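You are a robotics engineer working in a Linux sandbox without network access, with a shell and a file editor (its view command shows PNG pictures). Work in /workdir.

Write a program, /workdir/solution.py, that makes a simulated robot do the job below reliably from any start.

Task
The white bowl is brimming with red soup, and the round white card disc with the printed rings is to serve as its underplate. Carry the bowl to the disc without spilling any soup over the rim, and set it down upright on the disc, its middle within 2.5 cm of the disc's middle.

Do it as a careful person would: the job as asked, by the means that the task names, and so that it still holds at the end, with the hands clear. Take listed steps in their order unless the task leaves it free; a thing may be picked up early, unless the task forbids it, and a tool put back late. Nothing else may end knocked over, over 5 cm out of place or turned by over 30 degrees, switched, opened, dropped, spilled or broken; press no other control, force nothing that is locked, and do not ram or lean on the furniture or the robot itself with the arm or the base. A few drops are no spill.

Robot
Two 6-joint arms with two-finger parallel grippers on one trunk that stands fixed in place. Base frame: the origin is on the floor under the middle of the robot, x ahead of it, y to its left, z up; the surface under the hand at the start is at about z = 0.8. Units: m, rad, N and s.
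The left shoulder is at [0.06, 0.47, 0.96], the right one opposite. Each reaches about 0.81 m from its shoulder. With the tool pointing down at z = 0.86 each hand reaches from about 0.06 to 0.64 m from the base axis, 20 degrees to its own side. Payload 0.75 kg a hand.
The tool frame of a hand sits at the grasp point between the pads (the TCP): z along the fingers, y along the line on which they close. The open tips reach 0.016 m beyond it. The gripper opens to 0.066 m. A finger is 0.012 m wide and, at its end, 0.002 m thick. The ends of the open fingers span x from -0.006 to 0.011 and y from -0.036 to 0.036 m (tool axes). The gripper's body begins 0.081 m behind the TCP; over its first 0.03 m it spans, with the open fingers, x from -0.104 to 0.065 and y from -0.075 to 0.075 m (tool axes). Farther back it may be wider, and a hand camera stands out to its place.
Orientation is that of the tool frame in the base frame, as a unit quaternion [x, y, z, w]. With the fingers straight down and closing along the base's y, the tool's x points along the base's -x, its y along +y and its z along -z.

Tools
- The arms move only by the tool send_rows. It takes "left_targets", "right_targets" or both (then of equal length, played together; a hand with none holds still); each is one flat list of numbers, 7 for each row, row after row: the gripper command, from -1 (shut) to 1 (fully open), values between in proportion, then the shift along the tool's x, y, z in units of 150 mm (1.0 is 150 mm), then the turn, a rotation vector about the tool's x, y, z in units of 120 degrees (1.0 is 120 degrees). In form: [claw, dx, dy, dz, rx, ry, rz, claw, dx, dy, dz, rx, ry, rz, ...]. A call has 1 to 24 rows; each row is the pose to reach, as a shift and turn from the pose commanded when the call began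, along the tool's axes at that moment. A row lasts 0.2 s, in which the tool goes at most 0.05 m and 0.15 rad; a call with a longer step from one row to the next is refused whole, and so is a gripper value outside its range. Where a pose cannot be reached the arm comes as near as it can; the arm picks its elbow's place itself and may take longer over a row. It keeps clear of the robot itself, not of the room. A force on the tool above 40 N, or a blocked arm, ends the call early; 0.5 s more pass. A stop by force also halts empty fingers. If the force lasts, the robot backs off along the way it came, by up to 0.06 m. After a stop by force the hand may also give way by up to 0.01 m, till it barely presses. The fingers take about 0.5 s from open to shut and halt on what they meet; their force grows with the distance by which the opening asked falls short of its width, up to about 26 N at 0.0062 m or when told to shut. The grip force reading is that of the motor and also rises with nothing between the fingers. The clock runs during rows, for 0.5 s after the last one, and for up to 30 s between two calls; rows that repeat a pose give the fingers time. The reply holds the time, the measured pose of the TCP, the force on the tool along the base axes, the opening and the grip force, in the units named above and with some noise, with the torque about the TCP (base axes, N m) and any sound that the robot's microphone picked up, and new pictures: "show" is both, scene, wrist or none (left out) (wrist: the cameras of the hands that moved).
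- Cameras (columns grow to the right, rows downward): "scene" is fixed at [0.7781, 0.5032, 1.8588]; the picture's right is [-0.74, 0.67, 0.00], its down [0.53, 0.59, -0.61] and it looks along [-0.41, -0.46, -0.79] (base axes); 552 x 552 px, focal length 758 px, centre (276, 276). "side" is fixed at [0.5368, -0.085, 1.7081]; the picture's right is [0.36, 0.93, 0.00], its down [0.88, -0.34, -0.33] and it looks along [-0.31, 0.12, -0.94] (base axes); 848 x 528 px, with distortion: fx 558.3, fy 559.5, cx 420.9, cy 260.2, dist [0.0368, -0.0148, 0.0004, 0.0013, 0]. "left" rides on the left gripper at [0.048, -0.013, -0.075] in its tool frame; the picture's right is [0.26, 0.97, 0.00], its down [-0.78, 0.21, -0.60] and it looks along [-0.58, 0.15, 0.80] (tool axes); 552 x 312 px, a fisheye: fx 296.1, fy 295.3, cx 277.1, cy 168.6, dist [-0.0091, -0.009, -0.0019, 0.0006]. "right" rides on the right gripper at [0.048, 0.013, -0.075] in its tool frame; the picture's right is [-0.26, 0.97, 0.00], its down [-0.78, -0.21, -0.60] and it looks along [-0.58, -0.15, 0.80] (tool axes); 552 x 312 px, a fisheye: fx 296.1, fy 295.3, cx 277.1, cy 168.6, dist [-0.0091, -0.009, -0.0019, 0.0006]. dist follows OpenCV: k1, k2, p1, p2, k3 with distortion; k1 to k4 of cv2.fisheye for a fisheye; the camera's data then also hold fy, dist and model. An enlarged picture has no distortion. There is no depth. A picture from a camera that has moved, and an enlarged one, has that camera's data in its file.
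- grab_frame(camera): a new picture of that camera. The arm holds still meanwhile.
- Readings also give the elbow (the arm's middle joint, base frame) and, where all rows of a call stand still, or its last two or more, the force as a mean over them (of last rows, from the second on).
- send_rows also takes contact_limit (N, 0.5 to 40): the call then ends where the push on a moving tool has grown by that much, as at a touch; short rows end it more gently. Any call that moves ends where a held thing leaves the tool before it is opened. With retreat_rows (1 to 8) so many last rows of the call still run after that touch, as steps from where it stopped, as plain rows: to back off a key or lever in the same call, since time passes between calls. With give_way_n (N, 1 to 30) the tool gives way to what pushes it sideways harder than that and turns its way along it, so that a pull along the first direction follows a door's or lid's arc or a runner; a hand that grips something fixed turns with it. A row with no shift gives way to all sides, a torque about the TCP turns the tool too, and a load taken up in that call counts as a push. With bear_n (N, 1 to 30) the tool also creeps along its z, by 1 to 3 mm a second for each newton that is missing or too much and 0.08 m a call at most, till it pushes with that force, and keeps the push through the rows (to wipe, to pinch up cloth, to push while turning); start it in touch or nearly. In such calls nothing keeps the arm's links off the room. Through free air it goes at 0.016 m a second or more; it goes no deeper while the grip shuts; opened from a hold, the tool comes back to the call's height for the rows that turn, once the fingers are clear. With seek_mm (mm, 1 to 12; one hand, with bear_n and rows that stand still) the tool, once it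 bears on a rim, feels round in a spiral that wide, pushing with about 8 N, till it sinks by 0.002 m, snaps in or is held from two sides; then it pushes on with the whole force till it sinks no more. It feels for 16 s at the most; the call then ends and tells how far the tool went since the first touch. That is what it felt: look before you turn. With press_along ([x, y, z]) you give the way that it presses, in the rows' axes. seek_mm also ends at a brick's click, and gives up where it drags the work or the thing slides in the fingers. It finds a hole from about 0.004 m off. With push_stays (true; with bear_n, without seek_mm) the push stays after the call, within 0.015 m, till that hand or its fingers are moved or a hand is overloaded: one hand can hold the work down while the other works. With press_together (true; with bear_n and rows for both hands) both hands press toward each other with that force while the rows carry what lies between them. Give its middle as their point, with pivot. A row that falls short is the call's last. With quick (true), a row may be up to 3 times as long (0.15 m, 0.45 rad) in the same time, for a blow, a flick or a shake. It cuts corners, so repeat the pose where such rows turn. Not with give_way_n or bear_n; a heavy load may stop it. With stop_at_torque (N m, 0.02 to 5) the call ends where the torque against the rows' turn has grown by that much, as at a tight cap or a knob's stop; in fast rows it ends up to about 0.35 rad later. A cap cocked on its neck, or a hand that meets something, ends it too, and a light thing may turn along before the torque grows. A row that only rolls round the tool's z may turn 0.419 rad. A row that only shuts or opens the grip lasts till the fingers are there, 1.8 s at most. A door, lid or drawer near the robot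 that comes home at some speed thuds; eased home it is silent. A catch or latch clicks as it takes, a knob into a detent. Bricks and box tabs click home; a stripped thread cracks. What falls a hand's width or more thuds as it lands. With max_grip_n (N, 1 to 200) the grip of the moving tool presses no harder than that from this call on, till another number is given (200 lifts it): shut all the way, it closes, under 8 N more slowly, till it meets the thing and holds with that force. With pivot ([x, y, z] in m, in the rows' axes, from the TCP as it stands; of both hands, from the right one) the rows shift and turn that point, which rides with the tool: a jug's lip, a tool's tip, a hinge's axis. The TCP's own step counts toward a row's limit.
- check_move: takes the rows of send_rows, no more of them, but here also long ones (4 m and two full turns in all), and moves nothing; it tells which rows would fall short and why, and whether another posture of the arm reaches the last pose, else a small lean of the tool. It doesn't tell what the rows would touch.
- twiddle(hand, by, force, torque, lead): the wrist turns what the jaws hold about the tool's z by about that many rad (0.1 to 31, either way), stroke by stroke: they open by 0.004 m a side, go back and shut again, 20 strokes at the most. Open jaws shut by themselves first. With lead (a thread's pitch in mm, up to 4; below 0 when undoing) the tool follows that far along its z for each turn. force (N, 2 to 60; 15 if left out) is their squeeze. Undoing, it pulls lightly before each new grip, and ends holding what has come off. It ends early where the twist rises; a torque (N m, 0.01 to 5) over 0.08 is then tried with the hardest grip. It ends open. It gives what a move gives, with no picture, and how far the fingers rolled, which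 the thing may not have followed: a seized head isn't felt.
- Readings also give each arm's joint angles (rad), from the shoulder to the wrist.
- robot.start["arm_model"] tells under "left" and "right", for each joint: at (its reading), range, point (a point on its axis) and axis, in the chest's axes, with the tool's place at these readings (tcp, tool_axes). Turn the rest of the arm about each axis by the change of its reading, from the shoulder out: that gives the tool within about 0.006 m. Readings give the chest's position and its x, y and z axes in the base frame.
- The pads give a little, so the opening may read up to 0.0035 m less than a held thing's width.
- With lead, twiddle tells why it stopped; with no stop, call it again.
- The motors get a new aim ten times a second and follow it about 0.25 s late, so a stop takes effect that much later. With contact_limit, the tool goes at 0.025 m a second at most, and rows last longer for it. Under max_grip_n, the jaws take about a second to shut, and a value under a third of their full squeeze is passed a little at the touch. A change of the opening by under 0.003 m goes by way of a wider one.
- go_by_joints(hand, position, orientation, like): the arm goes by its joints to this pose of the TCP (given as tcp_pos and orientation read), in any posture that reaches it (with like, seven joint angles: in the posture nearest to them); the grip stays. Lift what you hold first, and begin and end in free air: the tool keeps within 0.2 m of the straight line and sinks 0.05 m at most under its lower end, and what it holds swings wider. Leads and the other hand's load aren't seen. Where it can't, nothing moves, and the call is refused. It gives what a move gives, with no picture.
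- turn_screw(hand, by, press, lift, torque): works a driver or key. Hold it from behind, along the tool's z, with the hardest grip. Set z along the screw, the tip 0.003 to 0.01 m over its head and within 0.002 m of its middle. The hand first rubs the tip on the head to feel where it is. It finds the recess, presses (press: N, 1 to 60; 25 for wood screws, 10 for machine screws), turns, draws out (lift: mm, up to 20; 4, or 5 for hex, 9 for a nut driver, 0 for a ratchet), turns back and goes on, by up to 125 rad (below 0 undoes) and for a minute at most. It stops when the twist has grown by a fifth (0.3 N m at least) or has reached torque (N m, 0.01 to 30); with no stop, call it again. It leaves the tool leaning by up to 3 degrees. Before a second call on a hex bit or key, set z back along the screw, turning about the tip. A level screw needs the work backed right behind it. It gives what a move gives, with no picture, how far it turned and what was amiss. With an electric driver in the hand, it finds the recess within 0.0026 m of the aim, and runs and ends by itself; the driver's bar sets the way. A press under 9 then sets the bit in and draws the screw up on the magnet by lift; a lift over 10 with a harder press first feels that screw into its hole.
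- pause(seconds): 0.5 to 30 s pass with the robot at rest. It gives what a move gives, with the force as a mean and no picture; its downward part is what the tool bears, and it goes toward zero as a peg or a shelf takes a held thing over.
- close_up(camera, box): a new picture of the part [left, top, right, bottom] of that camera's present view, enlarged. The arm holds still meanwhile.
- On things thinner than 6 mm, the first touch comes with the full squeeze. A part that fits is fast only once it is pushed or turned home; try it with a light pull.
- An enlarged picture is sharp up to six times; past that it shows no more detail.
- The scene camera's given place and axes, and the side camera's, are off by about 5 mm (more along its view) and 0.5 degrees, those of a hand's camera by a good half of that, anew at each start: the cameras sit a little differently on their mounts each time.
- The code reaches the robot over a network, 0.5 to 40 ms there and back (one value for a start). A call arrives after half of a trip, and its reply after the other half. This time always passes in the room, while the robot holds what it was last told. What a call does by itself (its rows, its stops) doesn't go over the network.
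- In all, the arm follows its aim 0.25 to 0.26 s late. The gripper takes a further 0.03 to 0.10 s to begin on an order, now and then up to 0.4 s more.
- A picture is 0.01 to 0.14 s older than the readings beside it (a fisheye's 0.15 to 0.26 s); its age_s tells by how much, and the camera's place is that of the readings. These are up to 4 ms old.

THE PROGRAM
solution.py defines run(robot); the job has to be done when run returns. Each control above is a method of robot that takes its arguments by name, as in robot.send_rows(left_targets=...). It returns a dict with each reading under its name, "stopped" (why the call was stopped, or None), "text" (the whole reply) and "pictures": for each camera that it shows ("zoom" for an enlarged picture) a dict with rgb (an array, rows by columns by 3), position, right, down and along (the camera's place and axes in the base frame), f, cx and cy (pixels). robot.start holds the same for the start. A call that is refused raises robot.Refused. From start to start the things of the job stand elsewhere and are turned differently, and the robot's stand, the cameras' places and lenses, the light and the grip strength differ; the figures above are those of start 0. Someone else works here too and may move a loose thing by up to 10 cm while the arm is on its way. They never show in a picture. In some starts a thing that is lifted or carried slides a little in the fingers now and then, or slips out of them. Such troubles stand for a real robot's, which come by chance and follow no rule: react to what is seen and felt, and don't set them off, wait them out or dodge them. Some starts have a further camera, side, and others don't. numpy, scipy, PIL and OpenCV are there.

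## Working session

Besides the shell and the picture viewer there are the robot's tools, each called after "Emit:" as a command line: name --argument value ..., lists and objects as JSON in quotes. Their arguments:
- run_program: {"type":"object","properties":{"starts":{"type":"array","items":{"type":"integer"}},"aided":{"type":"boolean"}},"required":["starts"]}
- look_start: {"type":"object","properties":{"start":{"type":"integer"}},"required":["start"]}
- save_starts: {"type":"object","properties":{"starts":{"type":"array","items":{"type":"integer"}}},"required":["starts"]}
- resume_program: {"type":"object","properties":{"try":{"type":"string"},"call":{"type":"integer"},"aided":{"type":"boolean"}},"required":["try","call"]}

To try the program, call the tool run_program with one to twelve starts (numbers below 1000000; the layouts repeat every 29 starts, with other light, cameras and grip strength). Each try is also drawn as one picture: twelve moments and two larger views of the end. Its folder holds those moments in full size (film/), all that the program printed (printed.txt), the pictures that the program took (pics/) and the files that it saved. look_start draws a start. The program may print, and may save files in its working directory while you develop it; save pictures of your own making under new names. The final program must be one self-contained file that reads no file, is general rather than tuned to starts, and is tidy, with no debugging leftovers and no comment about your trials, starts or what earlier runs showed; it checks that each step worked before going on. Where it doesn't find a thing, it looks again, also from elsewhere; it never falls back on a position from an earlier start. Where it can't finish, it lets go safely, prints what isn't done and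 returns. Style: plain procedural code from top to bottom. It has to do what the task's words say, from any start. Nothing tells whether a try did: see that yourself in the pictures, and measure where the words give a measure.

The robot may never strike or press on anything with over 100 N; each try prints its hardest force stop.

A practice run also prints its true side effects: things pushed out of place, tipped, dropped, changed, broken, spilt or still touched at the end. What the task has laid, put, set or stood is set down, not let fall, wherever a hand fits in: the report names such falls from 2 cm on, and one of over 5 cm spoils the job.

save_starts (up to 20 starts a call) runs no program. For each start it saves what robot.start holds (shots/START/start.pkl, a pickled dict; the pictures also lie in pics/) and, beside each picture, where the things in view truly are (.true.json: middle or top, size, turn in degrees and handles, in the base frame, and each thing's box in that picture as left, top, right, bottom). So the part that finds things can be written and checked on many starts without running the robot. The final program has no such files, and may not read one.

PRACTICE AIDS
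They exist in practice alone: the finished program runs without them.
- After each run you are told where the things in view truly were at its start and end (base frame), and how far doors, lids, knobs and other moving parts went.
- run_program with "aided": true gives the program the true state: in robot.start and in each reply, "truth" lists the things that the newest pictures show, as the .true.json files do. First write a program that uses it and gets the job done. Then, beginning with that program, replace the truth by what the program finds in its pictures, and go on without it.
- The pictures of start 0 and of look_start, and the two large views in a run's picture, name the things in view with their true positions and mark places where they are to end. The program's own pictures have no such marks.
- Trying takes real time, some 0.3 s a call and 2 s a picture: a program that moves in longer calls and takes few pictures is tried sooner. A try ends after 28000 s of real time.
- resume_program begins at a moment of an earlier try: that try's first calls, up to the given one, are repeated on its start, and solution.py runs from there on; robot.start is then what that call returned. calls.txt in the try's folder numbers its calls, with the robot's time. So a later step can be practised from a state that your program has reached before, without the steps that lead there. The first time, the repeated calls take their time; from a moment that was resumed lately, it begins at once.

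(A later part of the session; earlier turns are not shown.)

View /workdir/v/pm.png

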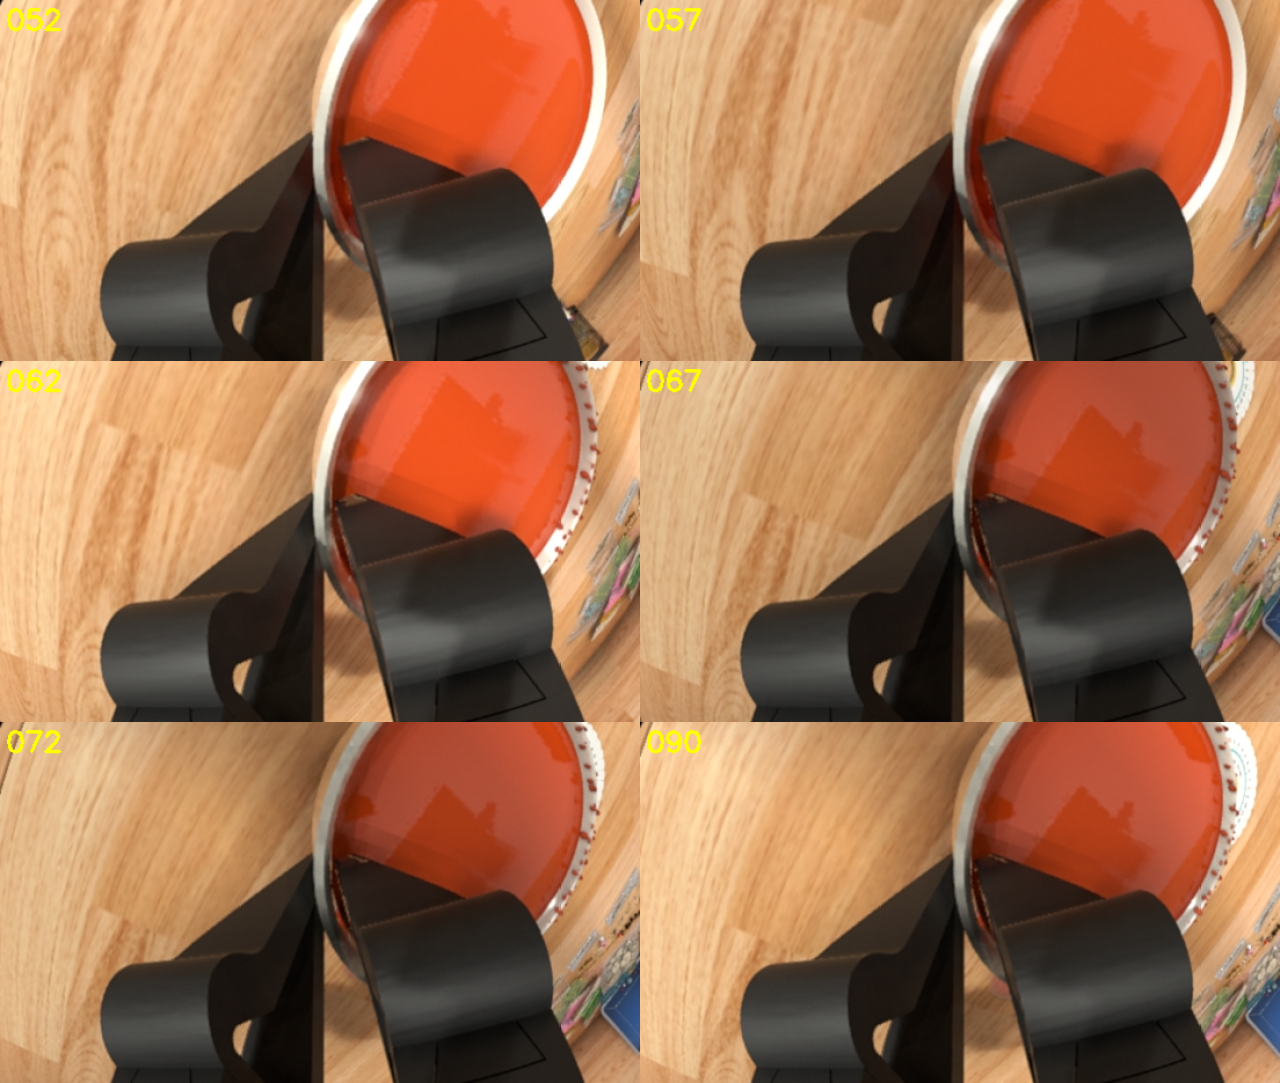

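Emit:
run_program --starts '[9,12,13,15,18,19,22,24,25,26,27,28]' --aided true

```text
start 9: the program ran to its end; ended at 105 s after 98 calls; force stops 0; side effects: none; picture: runs/023_start9/film.png
truly, at the start (base frame, m): bead bowl middle [0.344, 0.009, 0.826], turned 161.0 degrees; braiding disc middle [0.545, 0.172, 0.801], turned -134.0 degrees; gift box lid middle [0.545, 0.355, 0.824], turned -86.0 degrees; gift box middle [0.545, 0.355, 0.815], turned -86.0 degrees; spray bottle trigger middle [0.342, 0.625, 1.025], turned to -0.0 degrees (shut 0.0, open 20.0); crimp bead packet middle [0.695, -0.046, 0.802], turned -90.0 degrees; dip dish middle [0.655, 0.3, 0.815], turned -90.0 degrees; copper wire reel middle [0.64, 0.385, 0.81], turned -90.0 degrees; crimp tube packet middle [0.703, 0.032, 0.804], turned -90.0 degrees; eye pin bag middle [0.717, -0.108, 0.801], turned -90.0 degrees; drop earring middle [0.72, -0.021, 0.806], turned -90.0 degrees; spray bottle middle [0.305, 0.625, 0.935], turned 180.0 degrees; toggle bar middle [0.731, -0.051, 0.802], turned -90.0 degrees; silver bangle middle [0.545, 0.53, 0.804], turned -90.0 degrees; dark bracelet last link middle [0.745, -0.067, 0.802], turned to -0.0 degrees (shut 0.0, open 100.0)
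truly, at the end (base frame, m): bead bowl middle [0.55, 0.17, 0.827], turned -174.0 degrees; braiding disc middle [0.547, 0.171, 0.801], turned -134.0 degrees; spray bottle trigger middle [0.342, 0.625, 1.025], turned to -0.0 degrees (shut 0.0, open 20.0); spray bottle middle [0.305, 0.625, 0.935], turned 180.0 degrees; gift box lid middle [0.545, 0.355, 0.824], turned -86.0 degrees; sponge middle [0.415, 0.625, 0.816]; chasing hammer middle [0.273, -0.697, 0.812], turned 88.0 degrees; steel bench block middle [0.545, -0.47, 0.81], turned -85.0 degrees; gift box middle [0.545, 0.355, 0.815], turned -86.0 degrees; order card middle [0.385, -0.635, 0.8], turned -87.0 degrees; rubber stamp middle [0.54, -0.58, 0.839], turned -10.0 degrees; silver bangle middle [0.545, 0.53, 0.804], turned -90.0 degrees; resin pendant middle [0.613, 0.473, 0.803], turned -30.0 degrees; measuring jug middle [0.335, 0.77, 0.872], turned 110.0 degrees; copper blank middle [0.615, -0.475, 0.801], turned -90.0 degrees; copper wire reel middle [0.64, 0.385, 0.81], turned -90.0 degrees
truly, parts that move: spray bottle trigger turns from 0 (shut) to 20 (open) degrees: -0 at the start, -0 to -0 on the way, -0 at the end; dark bracelet last link turns from 0 (shut) to 100 (open) degrees: -0 at the start, -0 to -0 on the way, -0 at the end; tweezer leg turns from 0 (shut) to 8 (open) degrees: -0 at the start, -0 to -0 on the way, -0 at the end; head pin bag zip turns from 0 (shut) to 80 (open) degrees: -0 at the start, -0 to -0 on the way, -0 at the end; amber bracelet first link turns from 0 (shut) to 100 (open) degrees: -0 at the start, -0 to -0 on the way, -0 at the end; amber bracelet second link turns from 0 (shut) to 100 (open) degrees: -0 at the start, -0 to -0 on the way, -0 at the end
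The bowl stands on the disc, about 3 mm from its middle.

start 12: the program ran to its end; ended at 184 s after 160 calls; force stops 0; side effects: none; picture: runs/023_start12/film.png
truly, at the start (base frame, m): bead bowl middle [0.38, 0.018, 0.826], turned -172.0 degrees; braiding disc middle [0.59, 0.157, 0.801], turned 36.0 degrees; crimp bead packet middle [0.695, -0.046, 0.802], turned -90.0 degrees; gift box lid middle [0.545, 0.355, 0.824], turned -86.0 degrees; eye pin bag middle [0.718, -0.108, 0.801], turned -90.0 degrees; crimp tube packet middle [0.703, 0.032, 0.804], turned -90.0 degrees; drop earring middle [0.72, -0.02, 0.806], turned -90.0 degrees; gift box middle [0.545, 0.355, 0.815], turned -86.0 degrees; toggle bar middle [0.731, -0.051, 0.802], turned -90.0 degrees; eye pin bag zip middle [0.738, -0.11, 0.801], turned to -0.0 degrees (shut 0.0, open 80.0); spray bottle trigger middle [0.342, 0.625, 1.025], turned to -0.0 degrees (shut 0.0, open 20.0); dark bracelet last link middle [0.745, -0.067, 0.802], turned to -0.0 degrees (shut 0.0, open 100.0)
truly, at the end (base frame, m): bead bowl middle [0.594, 0.154, 0.827], turned -142.0 degrees; braiding disc middle [0.592, 0.156, 0.801], turned 36.0 degrees; gift box lid middle [0.545, 0.355, 0.824], turned -86.0 degrees; chasing hammer middle [0.273, -0.697, 0.812], turned 88.0 degrees; steel bench block middle [0.545, -0.47, 0.81], turned -85.0 degrees; gift box middle [0.545, 0.355, 0.815], turned -86.0 degrees; order card middle [0.385, -0.635, 0.8], turned -87.0 degrees; rubber stamp middle [0.54, -0.58, 0.839], turned -10.0 degrees; silver bangle middle [0.545, 0.53, 0.804], turned -90.0 degrees; resin pendant middle [0.613, 0.473, 0.803], turned -30.0 degrees; copper blank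 middle [0.615, -0.475, 0.801], turned -90.0 degrees; silver ring middle [0.615, 0.53, 0.803], turned -90.0 degrees; copper wire reel middle [0.64, 0.385, 0.81], turned -90.0 degrees
truly, parts that move: eye pin bag zip turns from 0 (shut) to 80 (open) degrees: -0 at the start, -0 to -0 on the way, -0 at the end; spray bottle trigger turns from 0 (shut) to 20 (open) degrees: -0 at the start, -0 to -0 on the way, -0 at the end; dark bracelet last link turns from 0 (shut) to 100 (open) degrees: -0 at the start, -0 to -0 on the way, -0 at the end; tweezer leg turns from 0 (shut) to 8 (open) degrees: -0 at the start, -0 to -0 on the way, -0 at the end; head pin bag zip turns from 0 (shut) to 80 (open) degrees: -0 at the start, -0 to -0 on the way, -0 at the end; amber bracelet first link turns from 0 (shut) to 100 (open) degrees: -0 at the start, -0 to -0 on the way, -0 at the end; amber bracelet second link turns from 0 (shut) to 100 (open) degrees: -0 at the start, -0 to -0 on the way, -0 at the end
The bowl stands on the disc, about 4 mm from its middle.

start 13: the program ran to its end; ended at 102 s after 92 calls; force stops 0; side effects: none; picture: runs/023_start13/film.png
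truly, at the start (base frame, m): bead bowl middle [0.326, -0.038, 0.826], turned 26.0 degrees; braiding disc middle [0.48, 0.032, 0.801], turned -118.0 degrees; gift box lid middle [0.545, 0.355, 0.824], turned -86.0 degrees; gift box middle [0.545, 0.355, 0.815], turned -86.0 degrees; dip dish middle [0.655, 0.3, 0.815], turned -90.0 degrees; copper wire reel middle [0.64, 0.385, 0.81], turned -90.0 degrees; tweezers middle [0.712, 0.157, 0.803], turned -90.0 degrees; tweezer leg middle [0.723, 0.159, 0.803], turned to -0.0 degrees (shut 0.0, open 8.0); steel bench block middle [0.545, -0.47, 0.81], turned -85.0 degrees; resin pendant middle [0.613, 0.473, 0.803], turned -30.0 degrees; head pin bag middle [0.731, 0.105, 0.803], turned -90.0 degrees; silver bangle middle [0.545, 0.53, 0.804], turned -90.0 degrees; crimp bead packet middle [0.695, -0.046, 0.802], turned -90.0 degrees; eye pin bag middle [0.717, -0.108, 0.801], turned -90.0 degrees; crimp tube packet middle [0.703, 0.032, 0.804], turned -90.0 degrees; leather tag middle [0.662, -0.424, 0.801], turned -96.0 degrees
truly, at the end (base frame, m): bead bowl middle [0.487, 0.03, 0.827], turned 39.0 degrees; braiding disc middle [0.482, 0.031, 0.801], turned -117.0 degrees; gift box lid middle [0.545, 0.355, 0.824], turned -86.0 degrees; sponge middle [0.415, 0.625, 0.816]; chasing hammer middle [0.273, -0.697, 0.812], turned 88.0 degrees; steel bench block middle [0.545, -0.47, 0.81], turned -85.0 degrees; gift box middle [0.545, 0.355, 0.815], turned -86.0 degrees; order card middle [0.385, -0.635, 0.8], turned -87.0 degrees; rubber stamp middle [0.54, -0.58, 0.839], turned -10.0 degrees; silver bangle middle [0.545, 0.53, 0.804], turned -90.0 degrees; resin pendant middle [0.613, 0.473, 0.803], turned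 -30.0 degrees; copper blank middle [0.615, -0.475, 0.801], turned -90.0 degrees; silver ring middle [0.615, 0.53, 0.803], turned -90.0 degrees; copper wire reel middle [0.64, 0.385, 0.81], turned -90.0 degrees
truly, parts that move: tweezer leg turns from 0 (shut) to 8 (open) degrees: -0 at the start, -0 to -0 on the way, -0 at the end; head pin bag zip turns from 0 (shut) to 80 (open) degrees: -0 at the start, -0 to -0 on the way, -0 at the end; dark bracelet last link turns from 0 (shut) to 100 (open) degrees: -0 at the start, -0 to -0 on the way, -0 at the end
The bowl stands on the disc, about 6 mm from its middle.

start 15: the program ran to its end; ended at 123 s after 113 calls; force stops 0; side effects: none; picture: runs/023_start15/film.png
truly, at the start (base frame, m): bead bowl middle [0.366, -0.117, 0.826], turned 80.0 degrees; braiding disc middle [0.507, 0.1, 0.801], turned 82.0 degrees; steel bench block middle [0.545, -0.47, 0.81], turned -85.0 degrees; eye pin bag middle [0.717, -0.108, 0.801], turned -90.0 degrees; crimp bead packet middle [0.695, -0.046, 0.802], turned -90.0 degrees; copper blank middle [0.615, -0.475, 0.801], turned -90.0 degrees; leather tag middle [0.662, -0.424, 0.801], turned -96.0 degrees
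truly, at the end (base frame, m): bead bowl middle [0.511, 0.1, 0.827], turned 109.0 degrees; braiding disc middle [0.509, 0.099, 0.801], turned 83.0 degrees; spray bottle middle [0.305, 0.625, 0.935], turned 180.0 degrees; gift box lid middle [0.545, 0.355, 0.824], turned -86.0 degrees; sponge middle [0.415, 0.625, 0.816]; chasing hammer middle [0.273, -0.697, 0.812], turned 88.0 degrees; steel bench block middle [0.545, -0.47, 0.81], turned -85.0 degrees; gift box middle [0.545, 0.355, 0.815], turned -86.0 degrees; order card middle [0.385, -0.635, 0.8], turned -87.0 degrees; rubber stamp middle [0.54, -0.58, 0.839], turned -10.0 degrees; silver bangle middle [0.545, 0.53, 0.804], turned -90.0 degrees; measuring jug middle [0.335, 0.77, 0.872], turned 110.0 degrees; resin pendant middle [0.613, 0.473, 0.803], turned -30.0 degrees; copper blank middle [0.615, -0.475, 0.801], turned -90.0 degrees; silver ring middle [0.615, 0.53, 0.803], turned -90.0 degrees; copper wire reel middle [0.64, 0.385, 0.81], turned -90.0 degrees
truly, parts that move: spray bottle trigger turns from 0 (shut) to 20 (open) degrees: -0 at the start, -0 to -0 on the way, -0 at the end; tweezer leg turns from 0 (shut) to 8 (open) degrees: -0 at the start, -0 to -0 on the way, -0 at the end; dark bracelet last link turns from 0 (shut) to 100 (open) degrees: -0 at the start, -0 to -0 on the way, -0 at the end; eye pin bag zip turns from 0 (shut) to 80 (open) degrees: -0 at the start, -0 to -0 on the way, -0 at the end; head pin bag zip turns from 0 (shut) to 80 (open) degrees: -0 at the start, -0 to -0 on the way, -0 at the end
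The bowl stands on the disc, about 3 mm from its middle.

start 18: the program ran to its end; ended at 112 s after 103 calls; force stops 0; side effects: none; picture: runs/023_start18/film.png
truly, at the start (base frame, m): bead bowl middle [0.362, 0.019, 0.826], turned 113.0 degrees; braiding disc middle [0.557, 0.131, 0.801], turned -76.0 degrees; gift box lid middle [0.595, 0.355, 0.824], turned -86.0 degrees; gift box middle [0.595, 0.355, 0.815], turned -86.0 degrees; spray bottle trigger middle [0.392, 0.625, 1.025], turned to -0.0 degrees (shut 0.0, open 20.0); dip dish middle [0.705, 0.3, 0.815], turned -90.0 degrees; spray bottle middle [0.355, 0.625, 0.935], turned 180.0 degrees; copper wire reel middle [0.69, 0.385, 0.81], turned -90.0 degrees
truly, at the end (base frame, m): bead bowl middle [0.559, 0.131, 0.827], turned 146.0 degrees; braiding disc middle [0.559, 0.13, 0.801], turned -76.0 degrees; spray bottle middle [0.355, 0.625, 0.935], turned 180.0 degrees; chasing hammer middle [0.323, -0.697, 0.812], turned 88.0 degrees; sponge middle [0.465, 0.625, 0.816]; order card middle [0.435, -0.635, 0.8], turned -87.0 degrees; gift box lid middle [0.595, 0.355, 0.824], turned -86.0 degrees; gift box middle [0.595, 0.355, 0.815], turned -86.0 degrees; steel bench block middle [0.595, -0.47, 0.81], turned -85.0 degrees; silver bangle middle [0.595, 0.53, 0.804], turned -90.0 degrees; measuring jug middle [0.385, 0.77, 0.872], turned 110.0 degrees; rubber stamp middle [0.59, -0.58, 0.839], turned -10.0 degrees; resin pendant middle [0.663, 0.473, 0.803], turned -30.0 degrees
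truly, parts that move: spray bottle trigger turns from 0 (shut) to 20 (open) degrees: -0 at the start, -0 to -0 on the way, -0 at the end; tweezer leg turns from 0 (shut) to 8 (open) degrees: -0 at the start, -0 to -0 on the way, -0 at the end; head pin bag zip turns from 0 (shut) to 80 (open) degrees: -0 at the start, -0 to -0 on the way, -0 at the end
The bowl stands on the disc, about 2 mm from its middle.

start 19: the program ran to its end; ended at 177 s after 156 calls; force stops 0; side effects: spilled 5 ml or g; spilled 5 ml, and the words allow no drop; something was spilt; picture: runs/023_start19/film.png
truly, at the start (base frame, m): bead bowl middle [0.322, -0.203, 0.826], turned -87.0 degrees; braiding disc middle [0.502, 0.033, 0.801], turned -71.0 degrees; steel bench block middle [0.545, -0.52, 0.81], turned -85.0 degrees; copper blank middle [0.615, -0.525, 0.801], turned -90.0 degrees; leather tag middle [0.662, -0.474, 0.801], turned -96.0 degrees; gift box lid middle [0.545, 0.305, 0.824], turned -86.0 degrees; gift box middle [0.545, 0.305, 0.815], turned -86.0 degrees; rubber stamp middle [0.54, -0.63, 0.839], turned -10.0 degrees; leather tag middle [0.7, -0.47, 0.801], turned -82.0 degrees; eye pin bag middle [0.718, -0.158, 0.801], turned -90.0 degrees; dip dish middle [0.655, 0.25, 0.815], turned -90.0 degrees; lid middle [0.825, -0.39, 0.889], turned -90.0 degrees; crimp tube packet middle [0.703, -0.018, 0.804], turned -90.0 degrees; eye pin bag zip middle [0.738, -0.16, 0.801], turned to -0.0 degrees (shut 0.0, open 80.0); crimp bead packet middle [0.695, -0.096, 0.802], turned -90.0 degrees; green bag zip middle [0.769, -0.187, 0.809], turned to -0.0 degrees (shut 0.0, open 80.0)
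truly, at the end (base frame, m): bead bowl middle [0.506, 0.036, 0.827], turned -84.0 degrees; braiding disc middle [0.503, 0.034, 0.801], turned -71.0 degrees; spray bottle trigger middle [0.342, 0.575, 1.025], turned to -0.0 degrees (shut 0.0, open 20.0); spray bottle middle [0.305, 0.575, 0.935], turned -180.0 degrees; sponge middle [0.415, 0.575, 0.816]; gift box lid middle [0.545, 0.305, 0.824], turned -86.0 degrees; measuring jug middle [0.335, 0.72, 0.872], turned 110.0 degrees; silver bangle middle [0.545, 0.48, 0.804], turned -90.0 degrees; steel bench block middle [0.545, -0.52, 0.81], turned -85.0 degrees; gift box middle [0.545, 0.305, 0.815], turned -86.0 degrees; chasing hammer middle [0.273, -0.747, 0.812], turned 88.0 degrees; order card middle [0.385, -0.685, 0.8], turned -87.0 degrees; rubber stamp middle [0.54, -0.63, 0.839], turned -10.0 degrees; resin pendant middle [0.613, 0.423, 0.803], turned -30.0 degrees; silver ring middle [0.615, 0.48, 0.803], turned -90.0 degrees; copper blank middle [0.615, -0.525, 0.801], turned -90.0 degrees
truly, parts that move: eye pin bag zip turns from 0 (shut) to 80 (open) degrees: -0 at the start, -0 to -0 on the way, -0 at the end; green bag zip turns from 0 (shut) to 80 (open) degrees: -0 at the start, -0 to -0 on the way, -0 at the end; spray bottle trigger turns from 0 (shut) to 20 (open) degrees: -0 at the start, -0 to -0 on the way, -0 at the end; dark bracelet last link turns from 0 (shut) to 100 (open) degrees: -0 at the start, -0 to -0 on the way, -0 at the end; tweezer leg turns from 0 (shut) to 8 (open) degrees: -0 at the start, -0 to -0 on the way, -0 at the end; head pin bag zip turns from 0 (shut) to 80 (open) degrees: -0 at the start, -0 to -0 on the way, -0 at the end
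The bowl stands on the disc, about 2 mm from its middle.

start 22: the program ran to its end; ended at 188 s after 174 calls; force stops 0; side effects: none; picture: runs/023_start22/film.png
truly, at the start (base frame, m): bead bowl middle [0.486, -0.106, 0.826], turned 80.0 degrees; braiding disc middle [0.549, 0.052, 0.801], turned 150.0 degrees; gift box lid middle [0.595, 0.355, 0.824], turned -86.0 degrees; gift box middle [0.595, 0.355, 0.815], turned -86.0 degrees; dip dish middle [0.705, 0.3, 0.815], turned -90.0 degrees; copper wire reel middle [0.69, 0.385, 0.81], turned -90.0 degrees; tweezers middle [0.762, 0.157, 0.803], turned -90.0 degrees; tweezer leg middle [0.773, 0.159, 0.803], turned to -0.0 degrees (shut 0.0, open 8.0); crimp tube packet middle [0.753, 0.032, 0.804], turned -90.0 degrees; head pin bag middle [0.781, 0.105, 0.803], turned -90.0 degrees
truly, at the end (base frame, m): bead bowl middle [0.55, 0.052, 0.827], turned 105.0 degrees; braiding disc middle [0.55, 0.051, 0.801], turned 151.0 degrees; spray bottle middle [0.355, 0.625, 0.935], turned -180.0 degrees; chasing hammer middle [0.323, -0.697, 0.812], turned 88.0 degrees; sponge middle [0.465, 0.625, 0.816]; order card middle [0.435, -0.635, 0.8], turned -87.0 degrees; gift box lid middle [0.595, 0.355, 0.824], turned -86.0 degrees; steel bench block middle [0.595, -0.47, 0.81], turned -85.0 degrees; gift box middle [0.595, 0.355, 0.815], turned -86.0 degrees; silver bangle middle [0.595, 0.53, 0.804], turned -90.0 degrees; rubber stamp middle [0.59, -0.58, 0.839], turned -10.0 degrees; measuring jug middle [0.385, 0.77, 0.872], turned 110.0 degrees; resin pendant middle [0.663, 0.473, 0.803], turned -30.0 degrees
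truly, parts that move: tweezer leg turns from 0 (shut) to 8 (open) degrees: -0 at the start, -0 to -0 on the way, -0 at the end; eye pin bag zip turns from 0 (shut) to 80 (open) degrees: -0 at the start, -0 to -0 on the way, -0 at the end; dark bracelet last link turns from 0 (shut) to 100 (open) degrees: -0 at the start, -0 to -0 on the way, -0 at the end; green bag zip turns from 0 (shut) to 80 (open) degrees: -0 at the start, -0 to -0 on the way, -0 at the end; earring hook turns from 0 (shut) to 80 (open) degrees: 0 at the start, 0 to 0 on the way, 0 at the end; dark bracelet tenth link turns from 0 (shut) to 100 (open) degrees: -0 at the start, -0 to -0 on the way, -0 at the end
The bowl stands on the disc, about 1 mm from its middle.

start 24: the program ran to its end; ended at 100 s after 87 calls; force stops 0; side effects: none; picture: runs/023_start24/film.png
truly, at the start (base frame, m): bead bowl middle [0.435, 0.026, 0.826], turned -68.0 degrees; braiding disc middle [0.546, 0.17, 0.801], turned 36.0 degrees; crimp bead packet middle [0.695, 0.004, 0.802], turned -90.0 degrees; eye pin bag middle [0.718, -0.058, 0.801], turned -90.0 degrees; gift box lid middle [0.545, 0.405, 0.824], turned -86.0 degrees; crimp tube packet middle [0.703, 0.082, 0.804], turned -90.0 degrees; drop earring middle [0.72, 0.029, 0.806], turned -90.0 degrees; gift box middle [0.545, 0.405, 0.815], turned -86.0 degrees; toggle bar middle [0.731, -0.001, 0.802], turned -90.0 degrees
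truly, at the end (base frame, m): bead bowl middle [0.55, 0.167, 0.827], turned -47.0 degrees; braiding disc middle [0.548, 0.169, 0.801], turned 36.0 degrees; spray bottle middle [0.305, 0.675, 0.935], turned 180.0 degrees; chasing hammer middle [0.273, -0.647, 0.812], turned 88.0 degrees; gift box lid middle [0.545, 0.405, 0.824], turned -86.0 degrees; order card middle [0.385, -0.585, 0.8], turned -87.0 degrees; gift box middle [0.545, 0.405, 0.815], turned -86.0 degrees; rubber stamp middle [0.54, -0.53, 0.839], turned -10.0 degrees; steel bench block middle [0.545, -0.42, 0.81], turned -85.0 degrees; sponge middle [0.415, 0.675, 0.816]; silver bangle middle [0.545, 0.58, 0.804], turned -90.0 degrees; copper blank middle [0.615, -0.425, 0.801], turned -90.0 degrees; resin pendant middle [0.613, 0.523, 0.803], turned -30.0 degrees; copper wire reel middle [0.64, 0.435, 0.81], turned -90.0 degrees; silver ring middle [0.615, 0.58, 0.803], turned -90.0 degrees; dip dish middle [0.655, 0.35, 0.815], turned -90.0 degrees
truly, parts that move: spray bottle trigger turns from 0 (shut) to 20 (open) degrees: -0 at the start, -0 to -0 on the way, -0 at the end; tweezer leg turns from 0 (shut) to 8 (open) degrees: -0 at the start, -0 to -0 on the way, -0 at the end; head pin bag zip turns from 0 (shut) to 80 (open) degrees: -0 at the start, -0 to -0 on the way, -0 at the end
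The bowl stands on the disc, about 4 mm from its middle.

start 25: the program ran to its end; ended at 191 s after 176 calls; force stops 0; side effects: none; picture: runs/023_start25/film.png
truly, at the start (base frame, m): bead bowl middle [0.362, -0.146, 0.826], turned 56.0 degrees; braiding disc middle [0.477, 0.107, 0.801], turned 50.0 degrees; steel bench block middle [0.545, -0.47, 0.81], turned -85.0 degrees; crimp bead packet middle [0.695, -0.046, 0.802], turned -90.0 degrees; eye pin bag middle [0.717, -0.108, 0.801], turned -90.0 degrees; eye pin bag zip middle [0.738, -0.11, 0.801], turned to -0.0 degrees (shut 0.0, open 80.0); toggle bar middle [0.731, -0.051, 0.802], turned -90.0 degrees; drop earring middle [0.72, -0.021, 0.806], turned -90.0 degrees; leather tag middle [0.662, -0.424, 0.801], turned -96.0 degrees; dark bracelet last link middle [0.745, -0.067, 0.802], turned to -0.0 degrees (shut 0.0, open 100.0); crimp tube packet middle [0.703, 0.032, 0.804], turned -90.0 degrees; cord hank middle [0.757, -0.099, 0.807], turned -90.0 degrees; green zip bag middle [0.762, -0.109, 0.807], turned -90.0 degrees; copper blank middle [0.615, -0.475, 0.801], turned -90.0 degrees; green bag zip middle [0.769, -0.137, 0.809], turned to -0.0 degrees (shut 0.0, open 80.0); gift box lid middle [0.545, 0.355, 0.824], turned -86.0 degrees
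truly, at the end (base frame, m): bead bowl middle [0.483, 0.104, 0.827], turned 84.0 degrees; braiding disc middle [0.481, 0.104, 0.801], turned 50.0 degrees; spray bottle middle [0.305, 0.625, 0.935], turned 180.0 degrees; gift box lid middle [0.545, 0.355, 0.824], turned -86.0 degrees; sponge middle [0.415, 0.625, 0.816]; chasing hammer middle [0.273, -0.697, 0.812], turned 88.0 degrees; gift box middle [0.545, 0.355, 0.815], turned -86.0 degrees; steel bench block middle [0.545, -0.47, 0.81], turned -85.0 degrees; order card middle [0.385, -0.635, 0.8], turned -87.0 degrees; silver bangle middle [0.545, 0.53, 0.804], turned -90.0 degrees; rubber stamp middle [0.54, -0.58, 0.839], turned -10.0 degrees; measuring jug middle [0.335, 0.77, 0.872], turned 110.0 degrees; resin pendant middle [0.613, 0.473, 0.803], turned -30.0 degrees; copper blank middle [0.615, -0.475, 0.801], turned -90.0 degrees; silver ring middle [0.615, 0.53, 0.803], turned -90.0 degrees; copper wire reel middle [0.64, 0.385, 0.81], turned -90.0 degrees
truly, parts that move: eye pin bag zip turns from 0 (shut) to 80 (open) degrees: -0 at the start, -0 to -0 on the way, -0 at the end; dark bracelet last link turns from 0 (shut) to 100 (open) degrees: -0 at the start, -0 to -0 on the way, -0 at the end; green bag zip turns from 0 (shut) to 80 (open) degrees: -0 at the start, -0 to -0 on the way, -0 at the end; spray bottle trigger turns from 0 (shut) to 20 (open) degrees: -0 at the start, -0 to -0 on the way, -0 at the end; tweezer leg turns from 0 (shut) to 8 (open) degrees: -0 at the start, -0 to -0 on the way, -0 at the end; head pin bag zip turns from 0 (shut) to 80 (open) degrees: -0 at the start, -0 to -0 on the way, -0 at the end
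The bowl stands on the disc, about 6 mm from its middle.

start 26: the program ran to its end; ended at 184 s after 172 calls; force stops 0; side effects: none; picture: runs/023_start26/film.png
truly, at the start (base frame, m): bead bowl middle [0.297, -0.178, 0.826], turned -27.0 degrees; braiding disc middle [0.446, 0.168, 0.801], turned 12.0 degrees; gift box lid middle [0.545, 0.405, 0.824], turned -86.0 degrees; gift box middle [0.545, 0.405, 0.815], turned -86.0 degrees; dip dish middle [0.655, 0.35, 0.815], turned -90.0 degrees; steel bench block middle [0.545, -0.42, 0.81], turned -85.0 degrees; tweezers middle [0.712, 0.207, 0.803], turned -90.0 degrees; crimp tube packet middle [0.703, 0.082, 0.804], turned -90.0 degrees; tweezer leg middle [0.723, 0.209, 0.803], turned to -0.0 degrees (shut 0.0, open 8.0); copper wire reel middle [0.64, 0.435, 0.81], turned -90.0 degrees; head pin bag middle [0.731, 0.155, 0.803], turned -90.0 degrees; crimp bead packet middle [0.695, 0.004, 0.802], turned -90.0 degrees; drop earring middle [0.72, 0.029, 0.806], turned -90.0 degrees
truly, at the end (base frame, m): bead bowl middle [0.447, 0.169, 0.827], turned 3.0 degrees; braiding disc middle [0.448, 0.167, 0.801], turned 13.0 degrees; chasing hammer middle [0.273, -0.647, 0.812], turned 88.0 degrees; gift box lid middle [0.545, 0.405, 0.824], turned -86.0 degrees; order card middle [0.385, -0.585, 0.8], turned -87.0 degrees; gift box middle [0.545, 0.405, 0.815], turned -86.0 degrees; rubber stamp middle [0.54, -0.53, 0.839], turned -10.0 degrees; steel bench block middle [0.545, -0.42, 0.81], turned -85.0 degrees; silver bangle middle [0.545, 0.58, 0.804], turned -90.0 degrees; copper blank middle [0.615, -0.425, 0.801], turned -90.0 degrees; silver ring middle [0.615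, 0.58, 0.803], turned -90.0 degrees; dip dish middle [0.655, 0.35, 0.815], turned -90.0 degrees; ink pad middle [0.39, -0.735, 0.808], turned 0.0 degrees
truly, parts that move: tweezer leg turns from 0 (shut) to 8 (open) degrees: -0 at the start, -0 to -0 on the way, -0 at the end; dark bracelet last link turns from 0 (shut) to 100 (open) degrees: -0 at the start, -0 to -0 on the way, -0 at the end; head pin bag zip turns from 0 (shut) to 80 (open) degrees: -0 at the start, -0 to -0 on the way, -0 at the end
The bowl stands on the disc, about 0 mm from its middle.

start 27: the program ran to its end; ended at 100 s after 90 calls; force stops 0; side effects: none; picture: runs/023_start27/film.png
truly, at the start (base frame, m): bead bowl middle [0.334, -0.144, 0.826], turned -156.0 degrees; braiding disc middle [0.483, 0.045, 0.801], turned 130.0 degrees; gift box lid middle [0.545, 0.255, 0.824], turned -86.0 degrees; gift box middle [0.545, 0.255, 0.815], turned -86.0 degrees; dip dish middle [0.655, 0.2, 0.815], turned -90.0 degrees; copper wire reel middle [0.64, 0.285, 0.81], turned -90.0 degrees; spray bottle trigger middle [0.342, 0.525, 1.025], turned to -0.0 degrees (shut 0.0, open 20.0); spray bottle middle [0.305, 0.525, 0.935], turned -180.0 degrees; silver bangle middle [0.545, 0.43, 0.804], turned -90.0 degrees; resin pendant middle [0.613, 0.373, 0.803], turned -30.0 degrees; tweezers middle [0.712, 0.057, 0.803], turned -90.0 degrees; tweezer leg middle [0.723, 0.059, 0.803], turned to -0.0 degrees (shut 0.0, open 8.0); crimp bead packet middle [0.695, -0.146, 0.802], turned -90.0 degrees
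truly, at the end (base frame, m): bead bowl middle [0.483, 0.05, 0.827], turned -153.0 degrees; braiding disc middle [0.484, 0.049, 0.801], turned 130.0 degrees; spray bottle middle [0.305, 0.525, 0.935], turned -180.0 degrees; sponge middle [0.415, 0.525, 0.816]; measuring jug middle [0.335, 0.67, 0.872], turned 110.0 degrees; silver bangle middle [0.545, 0.43, 0.804], turned -90.0 degrees; gift box lid middle [0.545, 0.255, 0.824], turned -86.0 degrees; steel bench block middle [0.545, -0.57, 0.81], turned -85.0 degrees; gift box middle [0.545, 0.255, 0.815], turned -86.0 degrees; silver ring middle [0.615, 0.43, 0.803], turned -90.0 degrees; resin pendant middle [0.613, 0.373, 0.803], turned -30.0 degrees; rubber stamp middle [0.54, -0.68, 0.839], turned -10.0 degrees; chasing hammer middle [0.273, -0.797, 0.812], turned 88.0 degrees; order card middle [0.385, -0.735, 0.8], turned -87.0 degrees; copper blank middle [0.615, -0.575, 0.801], turned -90.0 degrees
truly, parts that move: spray bottle trigger turns from 0 (shut) to 20 (open) degrees: -0 at the start, -0 to -0 on the way, -0 at the end; tweezer leg turns from 0 (shut) to 8 (open) degrees: -0 at the start, -0 to -0 on the way, -0 at the end; dark bracelet last link turns from 0 (shut) to 100 (open) degrees: -0 at the start, -0 to -0 on the way, -0 at the end; head pin bag zip turns from 0 (shut) to 80 (open) degrees: -0 at the start, -0 to -0 on the way, -0 at the end; dark bracelet fifth link turns from 0 (shut) to 100 (open) degrees: -0 at the start, -0 to -0 on the way, -0 at the end; amber bracelet first link turns from 0 (shut) to 100 (open) degrees: -0 at the start, -0 to -0 on the way, -0 at the end; eye pin bag zip turns from 0 (shut) to 80 (open) degrees: -0 at the start, -0 to -0 on the way, -0 at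 the end; green bag zip turns from 0 (shut) to 80 (open) degrees: -0 at the start, -0 to -0 on the way, -0 at the end
The bowl stands on the disc, about 4 mm from its middle.

start 28: the program ran to its end; ended at 115 s after 106 calls; force stops 0; side effects: none; picture: runs/023_start28/film.png
truly, at the start (base frame, m): bead bowl middle [0.45, -0.068, 0.826], turned 19.0 degrees; braiding disc middle [0.502, 0.102, 0.801], turned 65.0 degrees; gift box lid middle [0.545, 0.305, 0.824], turned -86.0 degrees; gift box middle [0.545, 0.305, 0.815], turned -86.0 degrees; spray bottle trigger middle [0.342, 0.575, 1.025], turned to -0.0 degrees (shut 0.0, open 20.0); crimp bead packet middle [0.695, -0.096, 0.802], turned -90.0 degrees
truly, at the end (base frame, m): bead bowl middle [0.507, 0.101, 0.827], turned 41.0 degrees; braiding disc middle [0.506, 0.099, 0.801], turned 65.0 degrees; spray bottle middle [0.305, 0.575, 0.935], turned 180.0 degrees; sponge middle [0.415, 0.575, 0.816]; gift box lid middle [0.545, 0.305, 0.824], turned -86.0 degrees; measuring jug middle [0.335, 0.72, 0.872], turned 110.0 degrees; silver bangle middle [0.545, 0.48, 0.804], turned -90.0 degrees; steel bench block middle [0.545, -0.52, 0.81], turned -85.0 degrees; gift box middle [0.545, 0.305, 0.815], turned -86.0 degrees; chasing hammer middle [0.273, -0.747, 0.812], turned 88.0 degrees; order card middle [0.385, -0.685, 0.8], turned -87.0 degrees; rubber stamp middle [0.54, -0.63, 0.839], turned -10.0 degrees; resin pendant middle [0.613, 0.423, 0.803], turned -30.0 degrees; silver ring middle [0.615, 0.48, 0.803], turned -90.0 degrees; copper blank middle [0.615, -0.525, 0.801], turned -90.0 degrees; copper wire reel middle [0.64, 0.335, 0.81], turned -90.0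 degrees
truly, parts that move: spray bottle trigger turns from 0 (shut) to 20 (open) degrees: -0 at the start, -0 to -0 on the way, -0 at the end; tweezer leg turns from 0 (shut) to 8 (open) degrees: -0 at the start, -0 to -0 on the way, -0 at the end; dark bracelet last link turns from 0 (shut) to 100 (open) degrees: -0 at the start, -0 to -0 on the way, -0 at the end; head pin bag zip turns from 0 (shut) to 80 (open) degrees: -0 at the start, -0 to -0 on the way, -0 at the end
The bowl stands on the disc, about 5 mm from its middle.
```

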